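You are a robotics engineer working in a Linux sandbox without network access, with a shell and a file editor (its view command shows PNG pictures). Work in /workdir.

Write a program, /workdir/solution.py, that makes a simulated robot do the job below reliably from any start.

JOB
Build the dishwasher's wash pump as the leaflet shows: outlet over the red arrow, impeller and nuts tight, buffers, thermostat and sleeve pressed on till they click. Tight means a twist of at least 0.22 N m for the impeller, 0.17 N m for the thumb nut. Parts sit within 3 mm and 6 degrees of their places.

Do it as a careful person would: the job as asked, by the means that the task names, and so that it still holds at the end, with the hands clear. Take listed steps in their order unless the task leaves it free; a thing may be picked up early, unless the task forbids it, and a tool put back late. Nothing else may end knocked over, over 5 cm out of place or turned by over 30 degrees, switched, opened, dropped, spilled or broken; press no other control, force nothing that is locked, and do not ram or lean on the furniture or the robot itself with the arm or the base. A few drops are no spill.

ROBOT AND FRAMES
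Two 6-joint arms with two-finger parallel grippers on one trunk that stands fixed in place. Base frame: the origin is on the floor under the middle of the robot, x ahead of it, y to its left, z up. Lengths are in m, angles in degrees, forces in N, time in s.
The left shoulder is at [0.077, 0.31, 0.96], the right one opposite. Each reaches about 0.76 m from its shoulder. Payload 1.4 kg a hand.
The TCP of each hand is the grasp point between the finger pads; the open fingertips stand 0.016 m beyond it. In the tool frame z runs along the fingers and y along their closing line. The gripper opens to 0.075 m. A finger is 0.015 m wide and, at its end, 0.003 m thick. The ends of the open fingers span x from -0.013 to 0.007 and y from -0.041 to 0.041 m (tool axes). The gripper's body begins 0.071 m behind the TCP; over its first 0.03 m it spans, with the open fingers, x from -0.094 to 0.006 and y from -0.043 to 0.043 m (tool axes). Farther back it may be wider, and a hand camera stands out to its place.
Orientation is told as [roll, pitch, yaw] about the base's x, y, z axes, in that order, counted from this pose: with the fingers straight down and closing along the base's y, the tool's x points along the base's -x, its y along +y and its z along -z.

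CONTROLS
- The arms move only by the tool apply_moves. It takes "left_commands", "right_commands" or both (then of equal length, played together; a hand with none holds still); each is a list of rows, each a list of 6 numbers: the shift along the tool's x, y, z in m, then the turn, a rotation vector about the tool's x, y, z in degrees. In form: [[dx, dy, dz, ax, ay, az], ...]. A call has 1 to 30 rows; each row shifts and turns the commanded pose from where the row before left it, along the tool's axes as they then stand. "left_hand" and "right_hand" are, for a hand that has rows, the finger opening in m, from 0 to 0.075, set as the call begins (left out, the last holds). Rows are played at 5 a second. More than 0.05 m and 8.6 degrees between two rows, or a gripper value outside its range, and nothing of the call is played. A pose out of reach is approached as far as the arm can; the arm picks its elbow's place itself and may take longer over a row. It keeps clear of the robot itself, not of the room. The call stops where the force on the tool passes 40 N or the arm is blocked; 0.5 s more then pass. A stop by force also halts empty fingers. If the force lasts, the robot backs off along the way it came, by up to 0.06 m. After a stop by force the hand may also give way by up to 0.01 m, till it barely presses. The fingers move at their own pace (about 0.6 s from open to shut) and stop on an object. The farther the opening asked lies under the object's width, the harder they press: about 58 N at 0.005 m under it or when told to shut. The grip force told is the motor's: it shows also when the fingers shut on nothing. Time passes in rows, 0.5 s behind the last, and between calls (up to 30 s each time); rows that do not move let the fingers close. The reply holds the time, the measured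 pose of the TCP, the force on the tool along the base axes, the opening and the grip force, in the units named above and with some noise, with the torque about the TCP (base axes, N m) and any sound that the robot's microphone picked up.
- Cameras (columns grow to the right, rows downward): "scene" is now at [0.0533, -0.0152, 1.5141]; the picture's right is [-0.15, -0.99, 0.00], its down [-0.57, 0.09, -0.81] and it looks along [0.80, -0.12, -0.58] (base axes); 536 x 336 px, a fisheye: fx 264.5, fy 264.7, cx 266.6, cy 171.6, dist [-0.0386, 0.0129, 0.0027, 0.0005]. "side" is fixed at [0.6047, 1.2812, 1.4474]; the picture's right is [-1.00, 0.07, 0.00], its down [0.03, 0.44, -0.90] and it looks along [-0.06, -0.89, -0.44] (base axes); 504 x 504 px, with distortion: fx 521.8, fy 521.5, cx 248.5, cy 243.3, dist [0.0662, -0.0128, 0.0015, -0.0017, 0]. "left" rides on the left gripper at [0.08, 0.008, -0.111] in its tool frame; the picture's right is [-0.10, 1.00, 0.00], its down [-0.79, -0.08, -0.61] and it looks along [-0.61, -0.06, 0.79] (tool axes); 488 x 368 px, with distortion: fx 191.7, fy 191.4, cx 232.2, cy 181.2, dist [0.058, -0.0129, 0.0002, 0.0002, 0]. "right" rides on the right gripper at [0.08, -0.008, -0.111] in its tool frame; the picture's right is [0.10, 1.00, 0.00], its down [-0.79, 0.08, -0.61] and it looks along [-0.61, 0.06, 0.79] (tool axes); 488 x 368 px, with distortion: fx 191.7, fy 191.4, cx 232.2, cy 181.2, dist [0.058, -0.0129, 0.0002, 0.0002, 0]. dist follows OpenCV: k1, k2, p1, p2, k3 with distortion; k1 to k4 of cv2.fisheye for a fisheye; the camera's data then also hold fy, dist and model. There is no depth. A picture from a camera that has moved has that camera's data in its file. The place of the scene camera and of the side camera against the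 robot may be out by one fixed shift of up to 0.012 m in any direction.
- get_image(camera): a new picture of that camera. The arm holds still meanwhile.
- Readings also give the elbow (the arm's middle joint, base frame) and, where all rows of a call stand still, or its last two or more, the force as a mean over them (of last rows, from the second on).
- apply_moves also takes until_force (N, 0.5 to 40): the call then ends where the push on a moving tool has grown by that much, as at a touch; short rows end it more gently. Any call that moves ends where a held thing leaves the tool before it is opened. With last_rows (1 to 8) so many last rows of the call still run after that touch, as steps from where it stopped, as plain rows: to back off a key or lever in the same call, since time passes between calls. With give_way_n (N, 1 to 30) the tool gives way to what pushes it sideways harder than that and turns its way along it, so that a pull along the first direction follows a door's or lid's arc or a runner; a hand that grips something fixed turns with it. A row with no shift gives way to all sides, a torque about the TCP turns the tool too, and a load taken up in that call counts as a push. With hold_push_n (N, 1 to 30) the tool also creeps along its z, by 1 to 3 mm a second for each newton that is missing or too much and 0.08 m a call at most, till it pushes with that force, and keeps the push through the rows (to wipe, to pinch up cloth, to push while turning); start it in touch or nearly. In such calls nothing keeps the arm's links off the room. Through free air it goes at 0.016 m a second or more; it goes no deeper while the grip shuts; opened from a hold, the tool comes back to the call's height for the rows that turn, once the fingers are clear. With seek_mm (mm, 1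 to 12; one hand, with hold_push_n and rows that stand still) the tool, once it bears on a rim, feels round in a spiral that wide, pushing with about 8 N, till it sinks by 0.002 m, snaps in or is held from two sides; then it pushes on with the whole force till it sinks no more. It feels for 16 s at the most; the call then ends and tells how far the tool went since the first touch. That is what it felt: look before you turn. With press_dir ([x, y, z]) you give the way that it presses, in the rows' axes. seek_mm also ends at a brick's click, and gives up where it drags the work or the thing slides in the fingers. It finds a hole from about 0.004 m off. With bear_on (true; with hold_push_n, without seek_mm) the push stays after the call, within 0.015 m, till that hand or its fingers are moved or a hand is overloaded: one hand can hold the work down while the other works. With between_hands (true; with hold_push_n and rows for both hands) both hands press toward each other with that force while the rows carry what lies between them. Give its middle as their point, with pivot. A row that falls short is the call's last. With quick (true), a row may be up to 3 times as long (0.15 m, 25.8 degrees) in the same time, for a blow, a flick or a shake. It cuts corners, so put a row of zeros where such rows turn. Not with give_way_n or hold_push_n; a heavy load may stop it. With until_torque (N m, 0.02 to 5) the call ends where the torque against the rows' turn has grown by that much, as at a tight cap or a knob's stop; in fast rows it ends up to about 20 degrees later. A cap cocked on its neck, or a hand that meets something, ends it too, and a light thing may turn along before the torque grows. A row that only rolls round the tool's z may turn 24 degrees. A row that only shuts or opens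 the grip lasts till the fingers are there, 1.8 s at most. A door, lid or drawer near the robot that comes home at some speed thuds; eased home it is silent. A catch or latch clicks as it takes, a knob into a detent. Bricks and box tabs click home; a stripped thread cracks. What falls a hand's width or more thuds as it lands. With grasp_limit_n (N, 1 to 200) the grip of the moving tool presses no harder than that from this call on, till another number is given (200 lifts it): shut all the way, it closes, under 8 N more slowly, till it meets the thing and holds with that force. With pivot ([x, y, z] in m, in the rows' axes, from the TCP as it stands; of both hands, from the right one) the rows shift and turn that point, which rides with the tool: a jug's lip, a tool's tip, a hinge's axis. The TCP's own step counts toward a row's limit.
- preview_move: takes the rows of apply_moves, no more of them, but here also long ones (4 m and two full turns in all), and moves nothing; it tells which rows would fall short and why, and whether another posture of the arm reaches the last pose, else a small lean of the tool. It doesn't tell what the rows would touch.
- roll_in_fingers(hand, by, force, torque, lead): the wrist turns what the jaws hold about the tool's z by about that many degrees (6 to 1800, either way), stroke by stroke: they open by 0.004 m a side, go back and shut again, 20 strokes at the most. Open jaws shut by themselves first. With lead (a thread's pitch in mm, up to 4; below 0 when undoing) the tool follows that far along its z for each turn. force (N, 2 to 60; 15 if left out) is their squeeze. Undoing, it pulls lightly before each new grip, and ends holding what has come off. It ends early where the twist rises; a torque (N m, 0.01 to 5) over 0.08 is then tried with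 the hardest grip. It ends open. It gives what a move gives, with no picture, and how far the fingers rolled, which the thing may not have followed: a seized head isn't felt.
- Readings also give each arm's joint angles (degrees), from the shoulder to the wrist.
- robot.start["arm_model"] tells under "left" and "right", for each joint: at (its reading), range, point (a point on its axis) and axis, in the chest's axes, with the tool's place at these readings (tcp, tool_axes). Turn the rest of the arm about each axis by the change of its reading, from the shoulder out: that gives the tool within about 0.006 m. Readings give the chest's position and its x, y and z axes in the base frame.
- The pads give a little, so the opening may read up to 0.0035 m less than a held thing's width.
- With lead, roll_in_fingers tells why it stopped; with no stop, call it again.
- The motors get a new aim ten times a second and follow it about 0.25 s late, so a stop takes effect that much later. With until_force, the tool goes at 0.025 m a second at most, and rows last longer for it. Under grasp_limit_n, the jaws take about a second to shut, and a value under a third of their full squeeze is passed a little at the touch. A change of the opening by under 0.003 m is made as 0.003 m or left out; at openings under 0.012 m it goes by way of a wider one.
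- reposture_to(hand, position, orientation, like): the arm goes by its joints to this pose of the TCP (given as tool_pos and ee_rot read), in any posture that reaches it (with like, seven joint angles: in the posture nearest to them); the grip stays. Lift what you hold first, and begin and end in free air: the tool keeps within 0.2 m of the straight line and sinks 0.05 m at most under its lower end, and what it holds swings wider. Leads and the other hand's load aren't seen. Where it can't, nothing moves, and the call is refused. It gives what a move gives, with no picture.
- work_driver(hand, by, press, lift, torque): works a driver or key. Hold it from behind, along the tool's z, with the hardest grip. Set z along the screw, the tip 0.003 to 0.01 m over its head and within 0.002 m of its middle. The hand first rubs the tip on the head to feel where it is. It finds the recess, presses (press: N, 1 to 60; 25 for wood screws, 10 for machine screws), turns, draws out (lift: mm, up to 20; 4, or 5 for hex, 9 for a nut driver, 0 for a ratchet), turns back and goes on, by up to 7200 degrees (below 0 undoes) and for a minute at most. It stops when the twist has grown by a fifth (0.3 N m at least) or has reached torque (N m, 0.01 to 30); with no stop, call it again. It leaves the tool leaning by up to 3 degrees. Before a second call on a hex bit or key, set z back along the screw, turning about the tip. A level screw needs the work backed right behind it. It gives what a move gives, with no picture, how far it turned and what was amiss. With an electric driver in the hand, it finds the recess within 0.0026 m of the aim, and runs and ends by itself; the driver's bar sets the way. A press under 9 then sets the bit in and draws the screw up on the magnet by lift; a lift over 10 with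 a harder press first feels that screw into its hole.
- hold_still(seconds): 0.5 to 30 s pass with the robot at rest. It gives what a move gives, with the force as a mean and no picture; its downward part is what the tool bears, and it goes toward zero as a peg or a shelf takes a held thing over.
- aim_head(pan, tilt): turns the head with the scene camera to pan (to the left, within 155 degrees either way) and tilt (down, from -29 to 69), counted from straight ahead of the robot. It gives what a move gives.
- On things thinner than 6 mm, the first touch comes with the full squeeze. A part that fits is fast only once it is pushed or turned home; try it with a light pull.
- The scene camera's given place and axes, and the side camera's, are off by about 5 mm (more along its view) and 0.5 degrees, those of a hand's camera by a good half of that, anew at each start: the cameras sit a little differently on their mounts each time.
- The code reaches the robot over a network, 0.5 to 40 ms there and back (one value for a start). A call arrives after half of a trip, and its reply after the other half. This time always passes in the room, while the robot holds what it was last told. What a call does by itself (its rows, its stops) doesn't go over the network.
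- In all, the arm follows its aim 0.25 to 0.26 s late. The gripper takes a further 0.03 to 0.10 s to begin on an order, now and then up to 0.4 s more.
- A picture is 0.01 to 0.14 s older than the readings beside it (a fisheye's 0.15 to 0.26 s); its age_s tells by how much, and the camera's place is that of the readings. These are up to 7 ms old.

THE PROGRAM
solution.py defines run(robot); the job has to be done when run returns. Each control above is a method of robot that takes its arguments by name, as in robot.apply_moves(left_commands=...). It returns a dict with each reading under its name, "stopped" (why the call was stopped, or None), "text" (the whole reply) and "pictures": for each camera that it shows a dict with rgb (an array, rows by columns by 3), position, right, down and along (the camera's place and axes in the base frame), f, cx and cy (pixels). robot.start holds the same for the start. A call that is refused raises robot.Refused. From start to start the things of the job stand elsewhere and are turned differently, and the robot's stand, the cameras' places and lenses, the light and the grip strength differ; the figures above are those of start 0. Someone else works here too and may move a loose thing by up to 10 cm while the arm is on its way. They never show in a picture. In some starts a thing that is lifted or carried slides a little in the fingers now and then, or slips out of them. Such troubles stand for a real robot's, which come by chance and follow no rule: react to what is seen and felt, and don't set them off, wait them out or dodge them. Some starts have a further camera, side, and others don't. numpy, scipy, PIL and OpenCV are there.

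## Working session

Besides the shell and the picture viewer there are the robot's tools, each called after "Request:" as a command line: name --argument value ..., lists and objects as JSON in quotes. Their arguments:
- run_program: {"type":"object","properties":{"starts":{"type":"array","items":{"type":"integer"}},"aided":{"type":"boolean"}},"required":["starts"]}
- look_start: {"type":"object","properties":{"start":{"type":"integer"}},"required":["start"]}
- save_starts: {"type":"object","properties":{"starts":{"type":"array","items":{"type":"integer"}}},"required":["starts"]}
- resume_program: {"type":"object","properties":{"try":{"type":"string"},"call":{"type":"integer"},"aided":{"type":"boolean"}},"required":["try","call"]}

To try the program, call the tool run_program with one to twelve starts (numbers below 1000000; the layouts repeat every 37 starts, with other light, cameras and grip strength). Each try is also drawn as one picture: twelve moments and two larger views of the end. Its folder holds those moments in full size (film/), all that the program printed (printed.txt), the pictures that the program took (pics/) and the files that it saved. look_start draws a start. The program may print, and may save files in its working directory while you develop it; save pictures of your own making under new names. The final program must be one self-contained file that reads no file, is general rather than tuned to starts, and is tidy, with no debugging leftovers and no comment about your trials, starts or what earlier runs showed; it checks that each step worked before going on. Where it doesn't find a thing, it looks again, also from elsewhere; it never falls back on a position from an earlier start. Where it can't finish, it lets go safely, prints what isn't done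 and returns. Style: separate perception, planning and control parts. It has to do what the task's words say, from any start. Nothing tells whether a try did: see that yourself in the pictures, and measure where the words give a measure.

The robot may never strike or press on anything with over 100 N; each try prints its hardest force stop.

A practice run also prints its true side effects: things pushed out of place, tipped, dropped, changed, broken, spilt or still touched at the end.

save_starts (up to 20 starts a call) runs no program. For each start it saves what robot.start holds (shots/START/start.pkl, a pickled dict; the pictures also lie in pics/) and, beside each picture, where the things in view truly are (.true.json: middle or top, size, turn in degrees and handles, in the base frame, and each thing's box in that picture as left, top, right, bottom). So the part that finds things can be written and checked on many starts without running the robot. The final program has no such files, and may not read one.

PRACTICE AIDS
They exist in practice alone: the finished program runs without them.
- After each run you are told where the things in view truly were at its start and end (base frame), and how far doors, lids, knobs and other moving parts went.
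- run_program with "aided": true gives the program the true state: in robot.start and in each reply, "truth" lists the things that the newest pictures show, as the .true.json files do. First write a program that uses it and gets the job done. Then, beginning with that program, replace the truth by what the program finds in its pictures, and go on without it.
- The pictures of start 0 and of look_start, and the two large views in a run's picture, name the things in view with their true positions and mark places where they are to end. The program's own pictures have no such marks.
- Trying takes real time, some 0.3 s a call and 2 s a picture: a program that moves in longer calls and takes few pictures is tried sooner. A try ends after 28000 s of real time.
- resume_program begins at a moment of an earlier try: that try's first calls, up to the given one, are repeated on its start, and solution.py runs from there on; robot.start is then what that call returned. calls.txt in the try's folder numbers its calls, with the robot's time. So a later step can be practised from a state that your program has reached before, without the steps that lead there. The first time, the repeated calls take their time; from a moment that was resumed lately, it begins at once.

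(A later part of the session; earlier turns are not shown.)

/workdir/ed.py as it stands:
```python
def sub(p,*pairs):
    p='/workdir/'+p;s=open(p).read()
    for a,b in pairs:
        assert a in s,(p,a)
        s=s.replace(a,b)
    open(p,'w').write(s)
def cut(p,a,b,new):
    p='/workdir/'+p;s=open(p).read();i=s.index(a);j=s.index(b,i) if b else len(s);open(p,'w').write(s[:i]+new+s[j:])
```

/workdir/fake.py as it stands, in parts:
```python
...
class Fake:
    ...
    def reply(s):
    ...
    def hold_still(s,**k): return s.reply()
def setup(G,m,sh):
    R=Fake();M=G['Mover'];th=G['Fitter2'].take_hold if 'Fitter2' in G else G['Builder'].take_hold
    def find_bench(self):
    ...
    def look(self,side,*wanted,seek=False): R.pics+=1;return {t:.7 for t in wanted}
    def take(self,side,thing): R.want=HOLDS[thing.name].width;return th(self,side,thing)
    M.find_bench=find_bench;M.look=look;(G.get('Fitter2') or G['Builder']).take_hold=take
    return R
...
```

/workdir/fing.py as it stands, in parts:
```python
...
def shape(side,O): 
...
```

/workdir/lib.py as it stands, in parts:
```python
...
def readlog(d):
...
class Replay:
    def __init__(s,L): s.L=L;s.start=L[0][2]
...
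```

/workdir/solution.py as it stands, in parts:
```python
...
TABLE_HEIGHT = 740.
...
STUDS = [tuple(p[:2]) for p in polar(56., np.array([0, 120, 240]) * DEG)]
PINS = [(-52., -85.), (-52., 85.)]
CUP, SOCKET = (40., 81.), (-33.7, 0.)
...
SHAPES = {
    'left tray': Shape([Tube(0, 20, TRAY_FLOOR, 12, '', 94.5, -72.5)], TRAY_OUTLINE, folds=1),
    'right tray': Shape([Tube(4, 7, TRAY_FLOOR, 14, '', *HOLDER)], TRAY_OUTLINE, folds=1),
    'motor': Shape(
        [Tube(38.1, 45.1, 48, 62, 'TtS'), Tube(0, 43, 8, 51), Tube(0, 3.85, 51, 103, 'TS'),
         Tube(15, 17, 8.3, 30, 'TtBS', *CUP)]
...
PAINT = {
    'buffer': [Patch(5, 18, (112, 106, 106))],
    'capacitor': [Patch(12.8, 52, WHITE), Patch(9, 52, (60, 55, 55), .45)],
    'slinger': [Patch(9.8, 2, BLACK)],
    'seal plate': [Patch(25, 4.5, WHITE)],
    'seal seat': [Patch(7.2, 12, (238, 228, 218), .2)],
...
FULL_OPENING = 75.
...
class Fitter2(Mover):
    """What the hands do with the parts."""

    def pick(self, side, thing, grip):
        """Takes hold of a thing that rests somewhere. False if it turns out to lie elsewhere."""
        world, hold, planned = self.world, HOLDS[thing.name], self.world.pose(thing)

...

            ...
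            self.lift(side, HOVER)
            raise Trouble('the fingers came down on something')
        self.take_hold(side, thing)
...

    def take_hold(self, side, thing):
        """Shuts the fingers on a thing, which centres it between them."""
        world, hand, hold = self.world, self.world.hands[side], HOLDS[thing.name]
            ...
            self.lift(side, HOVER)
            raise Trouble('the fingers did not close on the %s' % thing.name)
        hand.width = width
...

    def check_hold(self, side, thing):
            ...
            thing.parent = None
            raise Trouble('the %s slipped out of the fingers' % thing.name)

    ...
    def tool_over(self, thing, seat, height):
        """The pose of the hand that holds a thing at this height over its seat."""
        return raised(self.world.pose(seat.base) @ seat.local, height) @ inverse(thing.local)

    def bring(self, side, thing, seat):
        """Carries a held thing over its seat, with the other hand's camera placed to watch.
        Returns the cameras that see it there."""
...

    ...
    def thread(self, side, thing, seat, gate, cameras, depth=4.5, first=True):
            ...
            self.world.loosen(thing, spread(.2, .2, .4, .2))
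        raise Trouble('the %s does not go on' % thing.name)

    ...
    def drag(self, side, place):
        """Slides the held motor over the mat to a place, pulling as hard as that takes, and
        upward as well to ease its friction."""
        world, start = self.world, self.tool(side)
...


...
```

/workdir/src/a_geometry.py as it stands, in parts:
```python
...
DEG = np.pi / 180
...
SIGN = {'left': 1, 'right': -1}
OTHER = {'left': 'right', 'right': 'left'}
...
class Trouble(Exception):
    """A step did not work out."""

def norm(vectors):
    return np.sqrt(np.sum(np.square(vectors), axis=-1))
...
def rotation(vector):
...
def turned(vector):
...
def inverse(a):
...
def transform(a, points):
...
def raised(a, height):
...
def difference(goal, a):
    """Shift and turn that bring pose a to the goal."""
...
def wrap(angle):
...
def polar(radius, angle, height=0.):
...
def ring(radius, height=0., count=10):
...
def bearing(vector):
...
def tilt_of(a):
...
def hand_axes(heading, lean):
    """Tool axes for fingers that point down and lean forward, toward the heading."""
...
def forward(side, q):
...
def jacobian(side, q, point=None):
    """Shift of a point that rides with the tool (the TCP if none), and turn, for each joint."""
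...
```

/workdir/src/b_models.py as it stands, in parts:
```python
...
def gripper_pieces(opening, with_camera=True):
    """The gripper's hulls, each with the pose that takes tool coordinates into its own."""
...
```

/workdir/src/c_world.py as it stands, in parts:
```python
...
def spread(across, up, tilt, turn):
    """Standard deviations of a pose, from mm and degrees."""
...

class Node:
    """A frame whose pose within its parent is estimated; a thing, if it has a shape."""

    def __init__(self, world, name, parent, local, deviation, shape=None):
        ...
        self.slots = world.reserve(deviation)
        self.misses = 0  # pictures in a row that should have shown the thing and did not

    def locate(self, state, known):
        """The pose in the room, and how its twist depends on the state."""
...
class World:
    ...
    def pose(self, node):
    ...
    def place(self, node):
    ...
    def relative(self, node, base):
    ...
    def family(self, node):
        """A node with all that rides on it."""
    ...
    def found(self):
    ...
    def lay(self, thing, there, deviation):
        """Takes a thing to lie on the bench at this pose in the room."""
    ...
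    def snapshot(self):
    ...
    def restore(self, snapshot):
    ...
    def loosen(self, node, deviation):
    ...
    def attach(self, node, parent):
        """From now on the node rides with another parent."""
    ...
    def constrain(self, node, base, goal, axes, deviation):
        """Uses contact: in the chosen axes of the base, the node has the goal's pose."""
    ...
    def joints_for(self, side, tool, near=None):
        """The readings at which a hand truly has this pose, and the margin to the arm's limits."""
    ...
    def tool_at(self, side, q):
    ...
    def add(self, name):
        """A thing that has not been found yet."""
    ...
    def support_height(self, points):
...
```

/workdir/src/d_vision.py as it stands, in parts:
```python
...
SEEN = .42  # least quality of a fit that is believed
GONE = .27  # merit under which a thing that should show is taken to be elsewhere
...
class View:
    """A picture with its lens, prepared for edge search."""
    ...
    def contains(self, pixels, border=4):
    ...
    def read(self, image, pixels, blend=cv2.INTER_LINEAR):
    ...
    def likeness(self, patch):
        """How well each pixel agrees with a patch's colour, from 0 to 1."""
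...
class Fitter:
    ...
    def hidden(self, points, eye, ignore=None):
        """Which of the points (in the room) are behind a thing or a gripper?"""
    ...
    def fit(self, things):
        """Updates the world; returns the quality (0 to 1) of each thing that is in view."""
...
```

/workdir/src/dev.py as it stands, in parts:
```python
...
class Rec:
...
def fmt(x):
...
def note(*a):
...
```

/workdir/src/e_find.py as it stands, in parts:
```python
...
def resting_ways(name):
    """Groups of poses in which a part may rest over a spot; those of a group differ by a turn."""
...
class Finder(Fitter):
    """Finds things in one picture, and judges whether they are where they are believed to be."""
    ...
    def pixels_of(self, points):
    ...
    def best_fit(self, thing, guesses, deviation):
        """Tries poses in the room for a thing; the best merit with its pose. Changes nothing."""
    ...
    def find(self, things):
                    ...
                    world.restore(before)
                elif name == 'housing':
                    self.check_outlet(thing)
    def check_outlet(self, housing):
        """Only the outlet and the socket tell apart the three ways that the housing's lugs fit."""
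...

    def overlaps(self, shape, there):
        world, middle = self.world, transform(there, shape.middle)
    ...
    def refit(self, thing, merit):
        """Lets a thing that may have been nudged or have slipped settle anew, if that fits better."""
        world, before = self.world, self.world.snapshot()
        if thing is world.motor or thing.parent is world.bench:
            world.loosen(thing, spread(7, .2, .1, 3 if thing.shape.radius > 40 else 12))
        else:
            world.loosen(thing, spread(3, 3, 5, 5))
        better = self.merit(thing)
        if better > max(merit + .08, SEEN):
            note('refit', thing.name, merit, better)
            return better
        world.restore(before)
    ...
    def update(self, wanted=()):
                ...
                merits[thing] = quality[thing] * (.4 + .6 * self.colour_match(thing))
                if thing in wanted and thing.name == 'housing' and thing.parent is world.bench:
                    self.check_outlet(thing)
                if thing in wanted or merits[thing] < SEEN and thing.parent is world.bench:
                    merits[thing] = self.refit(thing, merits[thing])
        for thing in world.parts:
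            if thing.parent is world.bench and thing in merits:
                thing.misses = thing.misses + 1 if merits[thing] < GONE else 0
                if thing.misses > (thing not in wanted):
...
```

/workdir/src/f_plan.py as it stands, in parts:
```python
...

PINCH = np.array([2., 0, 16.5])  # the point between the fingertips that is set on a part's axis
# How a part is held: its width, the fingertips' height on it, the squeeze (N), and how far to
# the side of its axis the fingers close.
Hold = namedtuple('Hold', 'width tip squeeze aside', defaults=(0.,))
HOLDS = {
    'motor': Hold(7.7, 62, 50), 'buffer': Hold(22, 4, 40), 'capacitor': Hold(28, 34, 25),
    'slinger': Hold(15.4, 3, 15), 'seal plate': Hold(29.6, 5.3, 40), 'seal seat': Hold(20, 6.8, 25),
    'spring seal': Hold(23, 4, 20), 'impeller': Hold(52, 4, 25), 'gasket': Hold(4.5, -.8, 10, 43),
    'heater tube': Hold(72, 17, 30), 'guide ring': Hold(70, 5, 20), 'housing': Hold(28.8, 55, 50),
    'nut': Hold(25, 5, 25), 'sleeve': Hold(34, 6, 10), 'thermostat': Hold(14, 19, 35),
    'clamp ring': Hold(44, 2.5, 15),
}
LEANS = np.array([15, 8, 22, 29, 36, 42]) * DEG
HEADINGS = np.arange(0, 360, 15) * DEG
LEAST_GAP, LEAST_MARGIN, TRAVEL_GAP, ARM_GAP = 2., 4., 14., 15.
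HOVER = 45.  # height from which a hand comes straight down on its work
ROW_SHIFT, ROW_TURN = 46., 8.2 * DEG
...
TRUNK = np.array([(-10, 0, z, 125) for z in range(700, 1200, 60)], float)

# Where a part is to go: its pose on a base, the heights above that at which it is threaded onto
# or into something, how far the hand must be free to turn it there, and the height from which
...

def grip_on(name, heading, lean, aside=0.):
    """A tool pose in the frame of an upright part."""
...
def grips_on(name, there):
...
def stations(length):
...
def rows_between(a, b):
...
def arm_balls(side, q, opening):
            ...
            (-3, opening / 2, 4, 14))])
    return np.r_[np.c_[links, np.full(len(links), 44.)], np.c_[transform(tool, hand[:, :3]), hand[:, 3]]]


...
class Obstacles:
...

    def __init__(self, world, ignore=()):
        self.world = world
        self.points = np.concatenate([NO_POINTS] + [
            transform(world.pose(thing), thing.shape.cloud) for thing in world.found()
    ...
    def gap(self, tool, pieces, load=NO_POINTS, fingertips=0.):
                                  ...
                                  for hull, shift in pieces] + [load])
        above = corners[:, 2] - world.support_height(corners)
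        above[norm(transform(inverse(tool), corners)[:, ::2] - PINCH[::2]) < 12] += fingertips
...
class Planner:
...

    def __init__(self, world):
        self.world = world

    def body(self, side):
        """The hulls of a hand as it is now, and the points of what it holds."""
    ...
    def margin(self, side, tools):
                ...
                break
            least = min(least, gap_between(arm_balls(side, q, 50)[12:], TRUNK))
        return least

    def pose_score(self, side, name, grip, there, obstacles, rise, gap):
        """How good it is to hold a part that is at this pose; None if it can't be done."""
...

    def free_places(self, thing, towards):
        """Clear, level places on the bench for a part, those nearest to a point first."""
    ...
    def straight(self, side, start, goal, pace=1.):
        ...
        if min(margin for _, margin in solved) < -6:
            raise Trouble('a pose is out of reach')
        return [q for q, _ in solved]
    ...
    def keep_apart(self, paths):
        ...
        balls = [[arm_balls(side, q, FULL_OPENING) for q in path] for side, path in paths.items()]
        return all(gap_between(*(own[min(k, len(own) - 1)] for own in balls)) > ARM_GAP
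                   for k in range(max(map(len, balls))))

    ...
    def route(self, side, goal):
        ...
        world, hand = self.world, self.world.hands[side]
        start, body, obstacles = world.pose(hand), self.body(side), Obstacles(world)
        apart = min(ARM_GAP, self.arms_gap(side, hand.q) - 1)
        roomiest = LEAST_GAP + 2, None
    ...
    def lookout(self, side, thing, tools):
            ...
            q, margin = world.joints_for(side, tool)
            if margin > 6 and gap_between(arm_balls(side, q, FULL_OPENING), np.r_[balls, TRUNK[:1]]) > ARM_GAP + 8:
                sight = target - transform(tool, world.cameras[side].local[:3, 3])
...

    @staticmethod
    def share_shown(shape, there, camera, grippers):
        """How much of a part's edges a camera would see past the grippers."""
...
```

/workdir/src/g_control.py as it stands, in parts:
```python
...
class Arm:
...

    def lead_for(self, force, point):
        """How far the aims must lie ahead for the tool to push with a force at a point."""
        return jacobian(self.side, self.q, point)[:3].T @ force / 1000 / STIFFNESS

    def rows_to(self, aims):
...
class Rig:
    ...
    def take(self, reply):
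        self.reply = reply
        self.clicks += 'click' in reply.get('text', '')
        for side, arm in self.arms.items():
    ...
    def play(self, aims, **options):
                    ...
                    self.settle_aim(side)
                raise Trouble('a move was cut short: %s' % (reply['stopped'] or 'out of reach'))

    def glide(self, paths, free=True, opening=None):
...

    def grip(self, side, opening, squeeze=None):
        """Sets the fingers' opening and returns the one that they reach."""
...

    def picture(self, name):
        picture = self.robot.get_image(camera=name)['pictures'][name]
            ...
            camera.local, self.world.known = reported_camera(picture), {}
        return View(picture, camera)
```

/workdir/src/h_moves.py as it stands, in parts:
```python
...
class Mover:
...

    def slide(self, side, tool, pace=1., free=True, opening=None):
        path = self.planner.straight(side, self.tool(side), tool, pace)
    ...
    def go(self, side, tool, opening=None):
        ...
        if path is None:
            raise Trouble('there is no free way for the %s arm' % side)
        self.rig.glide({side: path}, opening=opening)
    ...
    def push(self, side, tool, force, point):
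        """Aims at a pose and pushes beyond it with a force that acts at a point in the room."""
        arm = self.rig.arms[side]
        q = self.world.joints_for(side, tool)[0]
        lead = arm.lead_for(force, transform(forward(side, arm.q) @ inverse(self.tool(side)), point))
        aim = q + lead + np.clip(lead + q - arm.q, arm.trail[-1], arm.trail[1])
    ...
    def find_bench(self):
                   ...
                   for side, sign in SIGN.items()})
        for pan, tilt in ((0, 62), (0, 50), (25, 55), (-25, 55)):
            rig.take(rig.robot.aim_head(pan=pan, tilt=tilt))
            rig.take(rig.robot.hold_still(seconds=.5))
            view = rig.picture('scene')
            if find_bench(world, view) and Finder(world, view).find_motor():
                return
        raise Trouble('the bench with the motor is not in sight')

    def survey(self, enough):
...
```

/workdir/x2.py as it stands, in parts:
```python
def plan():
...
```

```bash
cd /workdir && cat > e1.py <<'EOF'
from ed import *
# ---------------- world
sub('src/c_world.py',("""        self.misses = 0  # pictures in a row that should have shown the thing and did not
""","""        self.misses = 0  # pictures in a row that should have shown the thing and did not
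        self.votes = 0.  # evidence for each of the turns in which the thing looks nearly alike
"""))
# ---------------- finder
cut('src/e_find.py',"                elif name == 'housing':","    def overlaps(",'''                else:
                    thing.votes = 0.
                    self.check_turn(thing)

    def shown_values(self, image, thing, points, default):
        """The mean of an image at those of a thing's points that are in sight."""
        world = self.world
        points = transform(world.pose(thing), points)
        pixels = self.pixels_of(points)
        shown = self.view.contains(pixels) & ~self.hidden(points, world.place(self.view.camera))
        return np.mean(np.where(shown, self.view.read(image, pixels[None])[0], default))

    def outlet_score(self, housing):
        """The socket's dark mouth and the outlet's grey tell apart the three turns of the lugs."""
        mouth = ring(2.2, 61.3) + (*SOCKET, 0)
        outlet = transform(OUTLET, [(-13.5, 0, z) for z in np.linspace(56, 72, 6)])
        return (self.shown_values(self.view.likeness(PAINT['housing'][0]), housing, outlet, .6)
                - self.shown_values(self.view.tones[..., 0], housing, mouth, 3.6))

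    def check_turn(self, thing):
        """Weighs the turns in which a thing has nearly the same outline, and takes the likeliest."""
        world, local, before = self.world, thing.local, self.world.snapshot()
        if thing.name == 'housing':
            turns, score = [turned(Z * k * 120 * DEG) for k in range(3)], self.outlet_score
        elif thing.name == 'thermostat' and tilt_of(local) > 60 * DEG:
            body = pose(Z * PAINT[thing.name][0].height)
            turns, score = [pose(), body @ turned(local[2, :3] * np.pi) @ inverse(body)], self.merit
        else:
            return
        scores = []
        for turn in turns:
            thing.local, world.known = local @ turn, {}
            world.loosen(thing, spread(1, 0, 0, 3))
            scores.append(score(thing))
            world.restore(before)
        nearness = min(200 / norm(world.relative(thing, self.view.camera)[:3, 3]), 1.3) ** 2
        votes = .7 * thing.votes + nearness * (np.array(scores) - np.mean(scores))
        note('turns', thing.name, np.array(scores), votes)
        thing.votes, thing.local = np.roll(votes, -votes.argmax()), local @ turns[votes.argmax()]

    def find_motor(self):
        """Looks for the motor all over the mat."""
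        world = self.world
        guesses = [world.pose(world.bench) @ pose((x, y, 0))
                   for x in range(-150, 91, 30) for y in range(-90, 91, 30)]
        self.RANGE = np.inf
        merit, there = self.best_fit(world.motor, guesses, spread(12, .05, .02, 5))
        note('motor', merit)
        if merit > SEEN:
            world.lay(world.motor, there, spread(5, .05, .02, 2))
            self.fit(world.family(world.motor))
        return merit > SEEN

''')
sub('src/e_find.py',("""        if thing is world.motor or thing.parent is world.bench:
            world.loosen(thing, spread(7, .2, .1, 3 if thing.shape.radius > 40 else 12))
        else:
            world.loosen(thing, spread(3, 3, 5, 5))
""","""        if thing.parent is world.bench:
            world.loosen(thing, spread(7, .2, .1, 3 if thing.shape.radius > 40 else 12))
        elif isinstance(thing.parent, Hand):
            world.loosen(thing, SLIDE * 4)
        else:
            world.loosen(thing, spread(1.5, 3, 4, 1))
"""),("""            note('refit', thing.name, merit, better)
""","""            note('refit', thing.name, merit, better, difference(thing.local, dict((t, l) for t, _, l in before[2])[thing]) / np.repeat([1, DEG], 3))
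"""),("""                if thing in wanted and thing.name == 'housing' and thing.parent is world.bench:
                    self.check_outlet(thing)
                if thing in wanted or merits[thing] < SEEN and thing.parent is world.bench:
                    merits[thing] = self.refit(thing, merits[thing])
""","""                if thing in wanted or merits[thing] < SEEN and thing.parent is world.bench:
                    merits[thing] = self.refit(thing, merits[thing])
                if thing in wanted and not isinstance(thing.parent, Hand):
                    self.check_turn(thing)
"""))
sub('src/c_world.py',("""class Node:
""","""SLIDE = np.array([.7, .05, .7, .1 * DEG, 2 * DEG, .1 * DEG])  # of a thing between the fingers


class Node:
"""))
# ---------------- planner
cut('src/f_plan.py',"PINCH = np.array","LEANS =",'''PINCH = np.array([2., 0, 16.5])  # the point between the fingertips that is set on a part's axis
TOE = np.array([5.5, 0, 16.5])  # the fingertips' lowest corner when the hand leans forward
# How a part is held: its width, the fingertips' height on it, the squeeze (N; none for rubber
# that has to stay round), the room that each finger leaves on the way down, and how far to the
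# side of the part's axis the fingers close.
Hold = namedtuple('Hold', 'width tip squeeze room aside', defaults=(6., 0.))
HOLDS = {
    'motor': Hold(7.7, 62, 50), 'buffer': Hold(22, 7, 40), 'capacitor': Hold(28, 34, 30),
    'slinger': Hold(15, 3.3, None, 3.5), 'seal plate': Hold(29.6, 5.3, 45),
    'seal seat': Hold(20.6, 7, 35), 'spring seal': Hold(23, 4, 40), 'impeller': Hold(52, 4, 25),
    'gasket': Hold(4.5, -.8, 10, aside=43), 'heater tube': Hold(72, 17, 30),
    'guide ring': Hold(72, 5, 20), 'housing': Hold(29, 55, 50), 'nut': Hold(24, 5, 25),
    'sleeve': Hold(37.8, 4.5, None, 4.5), 'thermostat': Hold(14, 19, 40),
    'clamp ring': Hold(44, 2.5, 8),
}
''')
cut('src/f_plan.py',"# Where a part is to go","def grip_on(",'''# Where a part is to go: its pose on a base; the height over that pose at which it is clear of
# everything; the heights at which it is threaded onto or into something; how far the hand must
# be free to turn it; and the height at which it is let go because the fingers find no room below.
Seat = namedtuple('Seat', 'base local clear gates twist drop', defaults=(0., (), 0., 0.))
Plan = namedtuple('Plan', 'score side grip seat')


def opening_for(name, room=6.):
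    hold = HOLDS[name]
    return min(hold.width + 2 * min(room, hold.room), FULL_OPENING)


''')
sub('src/f_plan.py',("""    return np.r_[np.c_[links, np.full(len(links), 44.)], np.c_[transform(tool, hand[:, :3]), hand[:, 3]]]
""","""    radii = np.repeat([44., 52., 44.], [5, 7, 1])
    return np.r_[np.c_[links, radii], np.c_[transform(tool, hand[:, :3]), hand[:, 3]]]
"""),("""    def __init__(self, world, ignore=()):
        self.world = world
""","""    def __init__(self, world, ignore=(), floor=0.):
        self.world, self.floor = world, floor  # floor: a layer over the table that is kept out of
"""),("above = corners[:, 2] - world.support_height(corners)","above = corners[:, 2] - world.support_height(corners) - self.floor"),
("arm_balls(side, q, 50)[12:], TRUNK))","arm_balls(side, q, 50)[8:], TRUNK) + 8)"),
("""        start, body, obstacles = world.pose(hand), self.body(side), Obstacles(world)
""","""        unseen = max((part.shape.height for part in world.parts if part.parent is None), default=0)
        start, body, obstacles = world.pose(hand), self.body(side), Obstacles(world, floor=unseen)
"""))
cut('src/f_plan.py',"    def pose_score(","    def free_places(",'''    def tool_score(self, side, tool, opening, obstacles, rise):
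        """How good a pose is to work in and to rise from; None if it can't be taken."""
        margin = self.margin(side, [tool, raised(tool, rise)])
        if margin < LEAST_MARGIN:
            return None
        pieces = gripper_pieces(opening)
        room = min(obstacles.gap(raised(tool, 2.5), pieces, fingertips=8),
                   obstacles.gap(raised(tool, 20), pieces))
        if room < LEAST_GAP:
            return None
        return 3 * np.log(min(room, 10)) + 1.5 * np.log(min(margin, 25))

    def strain(self, side, tool):
        """How far the wrist is from its middle posture and from the lean at which it is stiffest."""
        return .8 * abs(self.world.joints_for(side, tool)[0][4:]).sum() + 5 * abs(tilt_of(-tool) - LEANS[0])

    def picking(self, side, name, grip, there, obstacles):
        """How good a grip is for taking up a part that rests at this pose; None if it won't do."""
        tool, pieces = there @ grip, gripper_pieces(opening_for(name))
        score = self.tool_score(side, tool, opening_for(name), obstacles, HOVER)
        points = transform(there, SHAPES[name].cloud)
        if score is None or min(cloud_gap(points, raised(tool, z), pieces)
                                for z in (0, 8, 16)) < (2 if name == 'motor' else -1.5):
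            return None
        return score - self.strain(side, tool)

    def placing(self, side, name, grip, seat, obstacles):
        """The best of a seat's equivalent turns for a part held with this grip, and its score."""
        folds, best = SHAPES[name].folds, (None, None)
        if tilt_of(seat.local) > .1 or name == 'motor':
            turns = [0]
        elif folds and seat.base is not self.world.bench:
            turns = np.arange(folds) * 2 * np.pi / folds
        else:
            turns = HEADINGS
        above, rise = self.world.pose(seat.base), seat.clear + 20 - seat.drop
        for turn in turns:
            local = seat.local @ turned(Z * turn)
            scores = []
            for twist in np.linspace(0, seat.twist, 1 + int(abs(seat.twist) / .5)):
                tool = raised(above @ local @ turned(Z * twist), seat.drop) @ grip
                scores.append(self.tool_score(side, tool, opening_for(name, 4), obstacles, rise))
                if scores[-1] is None:
                    break
            if scores[-1] is not None:
                score = min(scores) - self.strain(side, above @ local @ grip)
                if best[0] is None or score > best[0]:
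                    best = score, seat._replace(local=local)
        return best

    def transfer(self, thing, there, seat):
        """The best way for one hand to bring a part from this pose to a seat, or None."""
        obstacles, plans = Obstacles(self.world, self.world.family(thing)), []
        for side in SIGN:
            picks = {}
            for key, grip in grips_on(thing.name, there):
                score = self.picking(side, thing.name, grip, there, obstacles)
                if score is not None and (key not in picks or score > picks[key][0]):
                    picks[key] = score, grip
            for score, grip in picks.values():
                there_score, chosen = self.placing(side, thing.name, grip, seat, obstacles)
                if chosen:
                    plans.append(Plan(score + there_score, side, grip, chosen))
        return max(plans, key=lambda plan: plan.score, default=None)

    def touch(self, thing, spots, opening):
        """The best way to set the fingertips on a thing, or None. Each spot is a point in the
        thing's frame, a heading of the hand in the room and a bonus."""
        there, plans = self.world.pose(thing), []
        obstacles = Obstacles(self.world, [thing] + [thing.parent] * (thing.parent is not self.world.motor))
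        for side, (spot, heading, bonus), lean in itertools.product(SIGN, spots, LEANS):
            tool = pose(transform(there, spot), hand_axes(heading, lean)) @ pose(-TOE)
            score = self.tool_score(side, tool, opening, obstacles, HOVER)
            if score is not None:
                plans.append(Plan(score + bonus - 2 * self.strain(side, tool), side, inverse(there) @ tool, None))
        return max(plans, key=lambda plan: plan.score, default=None)

    def twist_range(self, side, thing, tool_at):
        """The angles between which a hand can turn a part on its seat, with a half turn at most."""
        obstacles, ends = Obstacles(self.world, [thing]), [0., 0.]
        for _, (k, step) in itertools.product(range(17), enumerate((-10 * DEG, 10 * DEG))):
            if ends[1] - ends[0] < 175 * DEG and self.tool_score(
                    side, tool_at(ends[k] + step, 0), opening_for(thing.name, 5), obstacles, 8) is not None:
                ends[k] += step
        return ends

''')
cut('src/f_plan.py',"        heights = []" if 0 else "    @staticmethod\n    def share_shown","    @staticmethod\n    def share_shown",'''    def in_sight(self, side, thing):
        """Would a hand's camera show a thing well from where it is?"""
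        world = self.world
        camera = world.pose(world.cameras[side])
        grippers = [(world.pose(hand), gripper_pieces(hand.opening, hand.side != side))
                    for hand in world.hands.values()]
        return (norm(world.place(thing) - camera[:3, 3]) < 370
                and self.share_shown(thing.shape, world.pose(thing), camera, grippers) > .15)

''')
# ---------------- control
sub('src/g_control.py',("self.clicks += 'click' in reply.get('text', '')","self.clicks += any(sound in str(reply.get('heard')) for sound in ('snap', 'click'))"),
("""    def grip(self, side""","""    def ease(self, side):
        \"\"\"Takes the push off a tool that bears on something.\"\"\"
        arm = self.arms[side]
        for _ in range(3):
            lead = arm.aim - arm.q
            self.play({side: [arm.q + lead / 2, arm.q]})
            if abs(lead).max() < 4 * DEG:
                break

    def grip(self, side"""),
("""    def picture(self""","""    def twist(self, side):
        \"\"\"The torque (N m) that resists the tool's turning clockwise about the vertical.\"\"\"
        return self.reply[side + '_torque'][2]

    def picture(self"""))
EOF
python e1.py && grep -h "SOUND" runs/01*/notes.txt | cut -c1-150 | sort | uniq | head; python - <<'EOF'
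from lib import *
L=readlog('011_start3')
for n,(name,kw,r) in enumerate(L):
    if 'heard' in r: print(n,r['heard'],[k for k in r if 'left' not in k])
EOF
```

```text
  95  134.1 SOUND heard snap
95 snap ['stopped', 'text', 'clock', 'right_tool_pos', 'right_ee_rot', 'right_ft_force', 'right_mean force', 'right_torque', 'right_grip_width', 'right_finger_force', 'right_joint angles', 'right_elbow', "right joints allow a turn about the tool's z of", 'chest position', 'chest axes', 'head pan, tilt', 'heard', 'pictures']
```

```bash
cd /workdir && cat > e2.py <<'EOF'
from ed import *
sub('src/a_geometry.py',('''def norm(vectors):''','''class Crowded(Trouble):
    """The robot found no room for a move."""


def norm(vectors):'''))
sub('src/f_plan.py',('''# Where a part is to go: its pose on a base; the height over that pose at which it is clear of
# everything; the heights at which it is threaded onto or into something; how far the hand must
# be free to turn it; and the height at which it is let go because the fingers find no room below.
Seat = namedtuple('Seat', 'base local clear gates twist drop', defaults=(0., (), 0., 0.))
''','''# Where a part is to go: its pose on a base; the heights over that pose at which it is threaded
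# onto or into something, and at which it is clear of everything; how far the hand must be free
# to turn it; and the height at which it is let go because the fingers find no room below.
Seat = namedtuple('Seat', 'base local gate clear twist drop', defaults=(0., 0., 0., 0.))
'''),('''def grip_on(''','''def hover_for(name):
    return max(HOVER, SHAPES[name].height + 15 - HOLDS[name].tip)


def grip_on('''),("opening_for(name), obstacles, HOVER)","opening_for(name), obstacles, hover_for(name))"),
("LEAST_GAP, LEAST_MARGIN, TRAVEL_GAP, ARM_GAP = 2., 4., 14., 15.","LEAST_GAP, LEAST_MARGIN, TRAVEL_GAP, ARM_GAP = 2., 4., 14., 15."),
("""    def __init__(self, world):
        self.world = world

    def body""","""    def __init__(self, world):
        self.world, self.arm_gap = world, ARM_GAP

    def body"""),(")) > ARM_GAP\n",")) > self.arm_gap\n"),("apart = min(ARM_GAP,","apart = min(self.arm_gap,"),("> ARM_GAP + 8:","> self.arm_gap + 8:"),
("raise Trouble('a pose is out of reach')","raise Crowded('a pose is out of reach')"))
sub('src/g_control.py',('''    def lead_for(self, force, point):
        """How far the aims must lie ahead for the tool to push with a force at a point."""
        return jacobian(self.side, self.q, point)[:3].T @ force / 1000 / STIFFNESS
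''','''    def lead_for(self, q, force, point):
        """How far the aims must lie ahead of q to push with a force at a point of the tool."""
        slope = jacobian(self.side, q, transform(forward(self.side, q), point))
        return slope[:3].T @ force / 1000 / STIFFNESS
'''),("""                raise Trouble('a move was cut short: %s' % (reply['stopped'] or 'out of reach'))
""","""                raise Trouble(reply['stopped']) if reply['stopped'] else Crowded('a move fell short')
"""))
sub('src/h_moves.py',('''    def slide(self''','''    def watch(self, thing, *others):
        """Looks at a thing with each hand's camera that has it in sight; its best merit."""
        merits = [self.look(side, thing, *others).get(thing, 0) for side in SIGN
                  if thing.parent is not None and self.planner.in_sight(side, thing)]
        return max(merits, default=0)

    def slide(self'''),('''        """Aims at a pose and pushes beyond it with a force that acts at a point in the room."""''','''        """Aims at a pose and pushes beyond it with a force that acts at a point of the tool."""'''),
("lead = arm.lead_for(force, transform(forward(side, arm.q) @ inverse(self.tool(side)), point))","lead = arm.lead_for(arm.q, force, point)"),
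("raise Trouble('there is no free way","raise Crowded('there is no free way"),
("""        for pan, tilt in ((0, 62), (0, 50), (25, 55), (-25, 55)):
            rig.take(rig.robot.aim_head(pan=pan, tilt=tilt))
            rig.take(rig.robot.hold_still(seconds=.5))
            view = rig.picture('scene')
            if find_bench(world, view) and Finder(world, view).find_motor():
                return
        raise Trouble('the bench with the motor is not in sight')
""","""        if not any(find_bench(world, view) and Finder(world, view).find_motor() for view in self.head_views()):
            raise Trouble('the bench with the motor is not in sight')

    def head_views(self):
        for pan, tilt in ((0, 62), (0, 50), (25, 55), (-25, 55)):
            yield self.rig.head_picture(pan, tilt)

    def find_motor(self):
        \"\"\"Makes sure of the motor's place from the head, and looks for it if it has been moved.\"\"\"
        world = self.world
        self.go_both({side: self.parking(side) for side in SIGN})
        for view in self.head_views():
            finder, before = Finder(world, view), world.snapshot()
            if finder.merit(world.motor) > SEEN:
                return
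            world.restore(before)
            if finder.find_motor():
                return
        raise Trouble('the motor is not in sight')
"""))
open('src/g_control.py','a').write('''    def head_picture(self, pan, tilt):
        self.take(self.robot.aim_head(pan=pan, tilt=tilt))
        self.take(self.robot.hold_still(seconds=.5))
        return self.picture('scene')


''')
sub('src/g_control.py',("        return View(picture, camera)\n\n\n","        return View(picture, camera)\n\n"))
EOF
python e2.py
cat > src/i_skills.py <<'EOF'
# =============================================================================================
# Skills: taking, threading, pressing and screwing
# =============================================================================================

LEADING = {'housing': 41.}  # height on a part of the holes that are threaded, if not at its foot
NIP = 1.2  # how far the fingers close into rubber that has to stay round
THREADED = 3.2  # depth under its gate from which a part counts as threaded
FIRM_PUSH = 34.  # N as read, for what has to click
SNUG = .17  # N m as read, from which a thread no longer runs freely
# How a part is screwed on: the squeeze while it runs and for the last bit, and the torque (as
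# read, which is with the arm's friction) that makes it tight with some to spare.
Thread = namedtuple('Thread', 'running_squeeze final_squeeze torque')
THREADS = {'impeller': Thread(16, 40, .39), 'nut': Thread(25, 60, .34)}


class Builder(Mover):
    """What the hands do with the parts."""

    def approach(self, side, thing, grip, opening, leeway=1.):
        """Brings the fingers down to a pose on a thing that rests somewhere.
        False if the thing turns out to lie elsewhere."""
        world, planned, merit = self.world, self.world.pose(thing), 0

        def miss(height):
            goal = raised(world.pose(thing) @ grip, height)
            return difference(goal @ pose(PINCH), self.tool(side) @ pose(PINCH))

        def correct(height, tries, free):
            for _ in range(tries):
                twist = miss(height)
                if norm(twist[:2]) < leeway and abs(twist[2]) < 1:
                    break
                self.creep(side, transform(self.tool(side), PINCH), twist * (1, 1, 1, free, free, 0), free=free)

        top = transform(planned, thing.shape.cloud)[:, 2].max()
        clear = max(top + 6 - transform(planned @ grip, PINCH)[2], 9)
        for height, move in ((max(HOVER, clear + 9), self.go), (clear, self.slide)):
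            move(side, raised(world.pose(thing) @ grip, height), opening=opening)
            merit = max(merit, self.look(side, thing).get(thing, 0))
            moved = difference(world.pose(thing), planned) if thing.parent else np.full(6, np.inf)
            if norm(moved[:3]) > 12 or norm(moved[3:]) > 15 * DEG or thing is world.motor and merit < SEEN:
                return False
        if merit < GONE:
            return False
        correct(clear - 2, 3, True)
        if leeway < 1:
            self.look(side, thing)
            correct(clear - 4, 3, True)
            correct(max(clear - 8, 0), 1, False)
        if miss(0)[2] < -3:
            self.slide(side, pose(miss(0)[:3]) @ self.tool(side), .5, free=False)
        leeway = 1.5
        correct(0, 3, False)
        note('at grip', thing.name, miss(0)[:3], miss(0)[3:] / DEG)
        if miss(0)[2] < -3:
            raise Trouble('the fingers came down on something')
        return True

    def pick(self, side, thing, grip):
        """Takes hold of a thing that rests somewhere. False if it turns out to lie elsewhere."""
        opening = opening_for(thing.name)
        if not self.approach(side, thing, grip, opening, min(1., (opening - HOLDS[thing.name].width) / 6)):
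            return False
        self.take_hold(side, thing, HOLDS[thing.name].squeeze)
        return True

    def take_hold(self, side, thing, squeeze):
        """Shuts the fingers on a thing, which centres it between them."""
        world, hand, hold = self.world, self.world.hands[side], HOLDS[thing.name]
        width = self.rig.grip(side, 0 if squeeze else hold.width - NIP, squeeze)
        note('gripped', thing.name, width, self.rig.reply[side + '_finger_force'])
        if not max(hold.width - 7, 1) < width < hold.width + 3:
            self.rig.grip(side, opening_for(thing.name))
            raise Trouble('the fingers did not close on the %s' % thing.name)
        hand.width = width
        world.attach(thing, hand)
        world.loosen(thing, np.r_[.4, 2, .2, np.array([2, .5, 2]) * DEG])
        axis = thing.local[:3, 2]
        level = rotation(np.cross(axis, axis * (1, 0, 1)))
        aside = hold.aside * np.sign(thing.local[1, 3])
        goal = pose(thing.local[:3, 3] * (1, 0, 1) + Y * aside, level @ thing.local[:3, :3])
        world.constrain(thing, hand, goal, [1, 3 if abs(axis[2]) > abs(axis[0]) else 5],
                        np.array([.2 + .02 * hold.aside, (.5 + .05 * hold.aside) * DEG]))

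    def check_hold(self, side, thing, merit=1.):
        """The fingers shut when a part slips out; a lightly nipped one has to be seen."""
        hand = self.world.hands[side]
        if hand.opening < hand.width - 3 or HOLDS[thing.name].squeeze is None and merit < GONE * .7:
            thing.parent = None
            raise Trouble('the %s slipped out of the fingers' % thing.name)

    def let_go(self, side, thing, seat):
        """Opens the fingers and leaves a thing where it is on its seat."""
        world = self.world
        self.rig.grip(side, min(world.hands[side].opening + 10, FULL_OPENING))
        world.attach(thing, seat.base)
        if seat.base is world.bench:
            world.loosen(thing, spread(1, 4, 5, 1))
            world.constrain(thing, seat.base, seat.local, [2, 3, 4], spread(0, .2, .3, 0)[2:5])
        else:
            world.loosen(thing, spread(1.5, 1, 3, .5))
            goal = raised(self.as_turned(thing, seat).local, self.height(thing, seat))
            world.constrain(thing, seat.base, goal, [0, 1, 3, 4], spread(.8, 0, 1.5, 0)[[0, 1, 3, 4]])

    def as_turned(self, thing, seat):
        """Of a seat's equivalent turns, the one that a thing has now."""
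        spin = bearing((inverse(seat.local) @ self.world.relative(thing, seat.base))[:, 0])
        if thing.shape.folds:
            spin = wrap(spin * thing.shape.folds) / -thing.shape.folds + spin
        return seat._replace(local=seat.local @ turned(Z * spin))

    def offset(self, thing, seat, height=0.):
        """The twist that would bring a thing to this height over its seat, and the point on the
        thing for which it is told."""
        lead = pose(Z * LEADING.get(thing.name, 0))
        here = self.world.pose(thing) @ lead
        goal = self.world.pose(seat.base) @ self.as_turned(thing, seat).local
        return difference(raised(goal, height) @ lead, here), here[:3, 3]

    def height(self, thing, seat):
        return -self.offset(thing, seat)[0][2]

    def threaded(self, thing, seat):
        """Is a thing on its way down its seat, so that it can't fall off?"""
        twist = self.offset(thing, seat)[0]
        return (norm(twist[:2]) < 5 and norm(twist[3:]) < 15 * DEG
                and -6 < -twist[2] < (seat.clear if seat.drop else seat.gate - THREADED + 1))

    def tool_over(self, thing, seat, height):
        """The pose of the hand that holds a thing at this height over its seat."""
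        return raised(self.world.pose(seat.base) @ seat.local, height) @ inverse(thing.local)

    def bring(self, side, thing, seat):
        """Carries a held thing over its seat, with the other hand's camera placed to watch."""
        world, other = self.world, OTHER[side]
        tools = [self.tool_over(thing, seat, height) for height in (seat.gate + 3, 0, seat.clear + HOVER)]
        tools += [self.tool_over(thing, seat._replace(local=seat.local @ turned(Z * share * seat.twist)), 0)
                  for share in (.5, 1)]
        lookout = self.planner.lookout(other, thing, tools)
        goals = {side: self.tool_over(thing, seat, seat.clear + 20)}
        if lookout is None or rows_between(lookout, self.tool(other)) > .01:
            goals[other] = self.parking(other) if lookout is None else lookout
        self.go_both(goals)
        self.check_hold(side, thing)
        world.loosen(thing, SLIDE)
        seen = [self.look(camera, thing, world.motor) for camera in SIGN if self.planner.in_sight(camera, thing)]
        self.check_hold(side, thing, max((merits.get(thing, 0) for merits in seen), default=1))
        if max((merits.get(world.motor, 0) for merits in seen), default=1) < GONE:
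            raise Trouble('the motor is not where it was')
        twist = self.offset(thing, seat, seat.clear + 20)[0]
        note('brought', twist[:3], twist[3:] / DEG, [fmt(m.get(thing, -1)) for m in seen])
        if norm(twist[3:]) > 12 * DEG or norm(twist[:3]) > 15:
            raise Trouble('the %s has shifted in the fingers' % thing.name)

    def steer(self, side, thing, seat, height, free=False):
        """One small move of a held thing toward a height on its seat's axis; how far it is left
        off that axis."""
        radius = 56. * bool(thing.shape.folds and seat.gate)
        twist, point = self.offset(thing, seat, height)
        twist[2] = min(twist[2], max(twist[2] - 1, 0))
        self.creep(side, point, twist, radius, free)
        self.check_hold(side, thing)
        twist = self.offset(thing, seat)[0]
        note('steer', height, 'h', -twist[2], twist[:2], twist[3:] / DEG, self.rig.force(side))
        return np.hypot(norm(twist[:2]), radius * twist[5])

    def sink(self, side, thing, seat, goal, stride, beyond=4.):
        """Lets a held thing down to a height, in strides so short that the soft arm presses only
        lightly on what stops it. True if it got there."""
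        aim = height = self.height(thing, seat)
        while height > goal:
            aim = max(min(aim, height) - stride, goal - beyond, height - max(stride, 5))
            self.steer(side, thing, seat, aim, free=beyond < 2)
            before, height = height, self.height(thing, seat)
            if height > max(before - .5, goal) and before - aim > min(beyond, 4) - .1:
                return False
        return True

    def align(self, side, thing, seat):
        """Brings a held thing exactly onto its seat's axis, a little over the gate."""
        self.sink(side, thing, seat, seat.gate + 9.5, 14, 1.5)
        for height, leeway in ((seat.gate + 5, .6), (seat.gate + 2.2, .3)):
            self.world.loosen(thing, SLIDE / 4)
            self.watch(thing)
            for _ in range(4):
                if self.steer(side, thing, seat, height, free=True) < leeway:
                    break

    def wiggle(self, side, thing, seat, reach):
        """Rubs a held thing to and fro on what it has caught on, till it sinks. True if it did."""
        start, pull = self.height(thing, seat), 1.2
        lead = transform(thing.local, Z * LEADING.get(thing.name, 0))
        for k in range(12):
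            target = polar(reach * (.6 + k / 28), 2.6 * k)
            way = (target + self.offset(thing, seat)[0][:3]) * (1, 1, 0)
            way /= norm(way) + 1e-9
            swing = turned(Z * .4 * DEG * reach * np.sin(1.7 * k) * bool(thing.shape.folds))
            turn = self.as_turned(thing, seat)
            tool = self.tool_over(thing, turn._replace(local=turn.local @ swing), start - 1.5)
            self.push(side, pose(target) @ tool, way * pull - Z * 2, lead)
            self.check_hold(side, thing)
            twist = self.offset(thing, seat)[0]
            note('wiggle', k, 'h', -twist[2], 'at', -twist[:2], 'for', target[:2], 'pull', pull, self.rig.force(side))
            if -twist[2] < start - 2.2:
                return True
            pull = np.clip(pull + .3 * (target + twist[:3]) @ way, 0, 4)
        return False

    def thread(self, side, thing, seat):
        """Gets a held thing onto or into what begins at its seat's gate."""
        for reach in (1.6, 2.2, 1.6, 3.):
            self.align(side, thing, seat)
            for _ in range(2):
                if self.sink(side, thing, seat, seat.gate - THREADED, 2.5):
                    note('THREADED', thing.name)
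                    return
                if not self.wiggle(side, thing, seat, reach):
                    break
            self.rig.ease(side)
            self.lift(side, 10, .5)
            self.world.loosen(thing, SLIDE)
        raise Trouble('the %s does not go on' % thing.name)

    def run_down(self, side, thing, seat, loose):
        """Lets a threaded part down as far as it goes; a `loose` one must get to its seat."""
        stride = 8 if HOLDS[thing.name].squeeze else 5
        for _ in range(4):
            if (self.sink(side, thing, seat, 1.2, stride) or not loose or self.height(thing, seat) < 3.7
                    or not self.wiggle(side, thing, seat, 1.6)):
                break
        note('down', self.height(thing, seat))

    def press(self, side, point, most):
        """Pushes down at a point of the tool, harder and harder till something clicks or the
        push reaches so many newtons."""
        rig, start, clicks, force, felt = self.rig, self.tool(side), self.rig.clicks, 3., 0.
        while max(force, felt) < most and rig.clicks == clicks:
            depth = max(start[2, 3] - self.tool(side)[2, 3], 0)
            if depth > 14 + force / 2:
                break
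            self.push(side, raised(start, -depth - 1.5), -Z * force, point)
            felt = norm(rig.force(side))
            note('press', force, rig.force(side), difference(self.tool(side), start)[:3], difference(self.tool(side), start)[3:] / DEG)
            force += np.clip((most + 2 - felt) / 3, 1, 3.5)
        rig.ease(side)
        note('eased', rig.force(side))

    def poke(self, thing, spots, opening, most):
        """Presses on a part with the fingertips."""
        plan = self.planner.touch(thing, spots, opening)
        if plan is None:
            raise Trouble('the fingers find no way to the %s' % thing.name)
        note('poke', thing.name, plan.side, 'lean', tilt_of(-plan.grip) / DEG)
        if self.approach(plan.side, thing, raised(plan.grip, 2.5), opening, .7):
            self.press(plan.side, TOE, most)
            self.world.loosen(thing, spread(.3, 3, 2, 0))
        return plan.side

    def turn(self, side, tools, force):
        """Follows the poses of a turn while pushing down; the torque that is left at its end."""
        arm = self.rig.arms[side]
        path = [self.world.joints_for(side, tool)[0] for tool in tools]
        aims = arm.aims_along(path)[0]
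        pushing = [aim + arm.lead_for(q, -Z * force, PINCH) for q, aim in zip(path, aims)]
        self.rig.play({side: pushing + aims[-1:]})
        return self.rig.twist(side)

    def screw(self, side, thing, seat):
        """Screws a held part on, stroke by stroke, and tightens it. The hand ends up holding it."""
        world, rig, thread = self.world, self.rig, THREADS[thing.name]
        seat, grip = self.as_turned(thing, seat), inverse(thing.local)

        def tool_at(angle, height):
            return raised(world.pose(seat.base) @ seat.local @ turned(Z * angle), height) @ grip

        def arc(start, end, height):
            return [tool_at(start + share * (end - start), height) for share in stations(abs(end - start) / ROW_TURN)]

        def regrip(squeeze):
            self.let_go(side, thing, seat)
            self.look(side, thing)
            rig.glide({side: [world.joints_for(side, tool)[0] for tool in arc(angle, high, self.height(thing, seat))]})
            self.take_hold(side, thing, squeeze)

        low, high = self.planner.twist_range(side, thing, tool_at)
        note('range', low / DEG, high / DEG)
        if high - low < 35 * DEG:
            raise Trouble('the hand has no room to turn the %s' % thing.name)
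        if min(self.planner.arms_gap(side, world.joints_for(side, tool)[0])
               for tool in arc(low, high, 0)) < self.planner.arm_gap:
            self.park(OTHER[side])
        rig.grip(side, 0, thread.running_squeeze)
        angle, total, torque, first = 0., 0., 0., self.height(thing, seat)
        while torque < SNUG:
            if total > 3600 * DEG or total > 900 * DEG and self.height(thing, seat) > max(first - .8, 3):
                raise Trouble('the thread of the %s does not take' % thing.name)
            if angle < low + 5 * DEG:
                regrip(thread.running_squeeze)
                angle = high
            step = (angle - low) / np.ceil((angle - low) / (60 * DEG))
            torque = self.turn(side, arc(angle, angle - step, self.height(thing, seat) - 1), 2.5)
            angle, total = angle - step, total + step
            note('turn', total / DEG, 'h', self.height(thing, seat), 'tq', rig.reply[side + '_torque'], 'lag', difference(tool_at(angle, 0), self.tool(side))[5] / DEG, 'w', world.hands[side].opening)
        if angle < low + 25 * DEG:
            rig.ease(side)
            regrip(thread.final_squeeze)
            angle = high
        rig.grip(side, 0, thread.final_squeeze)
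        while torque < thread.torque:
            if angle < low:
                raise Trouble('the %s does not get tight' % thing.name)
            angle -= 2 * DEG
            torque = self.turn(side, [tool_at(angle, self.height(thing, seat))] * 2, 0)
            note('tighten', angle / DEG, 'h', self.height(thing, seat), 'tq', rig.reply[side + '_torque'], 'lag', difference(tool_at(angle, 0), self.tool(side))[5] / DEG, 'w', world.hands[side].opening, rig.reply[side + '_finger_force'])
        rig.ease(side)

    def drag(self, side, place):
        """Slides the held motor over the mat to a place, pulling as hard as that takes, and
        upward as well to ease its friction."""
        start = self.tool(side)
        way = (place - self.world.place(self.world.motor)) * (1, 1, 0)
        along, pull, done = way / norm(way), 9., 0.
        for _ in range(40):
            if done > norm(way) - 4 or pull > 19:
                break
            ahead = min(done + 10, norm(way))
            self.push(side, pose(along * ahead) @ start, (along + .7 * Z) * pull, PINCH)
            done = (self.tool(side) - start)[:3, 3] @ along
            pull += np.clip(.2 * (ahead - done), -2, 1.5)
        note('dragged', done, norm(way), pull)
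        self.push(side, pose(along * done) @ start, 0 * X, PINCH)

    def put_down(self, side, thing, seat):
        """Sets a held thing down on the bench."""
        self.go(side, self.tool_over(thing, seat, 18))
        self.check_hold(side, thing)
        self.look(side, thing)
        self.sink(side, thing, seat, -1, 6, 3)
        self.rig.ease(side)
        self.let_go(side, thing, seat)
        self.lift(side, hover_for(thing.name))
        self.look(side, thing)


EOF
cat > src/j_job.py <<'EOF'
# =============================================================================================
# The job
# =============================================================================================

# A step of the leaflet: the part, what it sits on and where, the heights over that place at
# which it is threaded and at which it is clear of everything, and how it is made fast.
Step = namedtuple('Step', 'part base place gate clear fixing', defaults=(0., None))
STEPS = [Step('buffer', 'motor', (*pin, BASE_TOP), 12.3, fixing='click') for pin in PINS] + [
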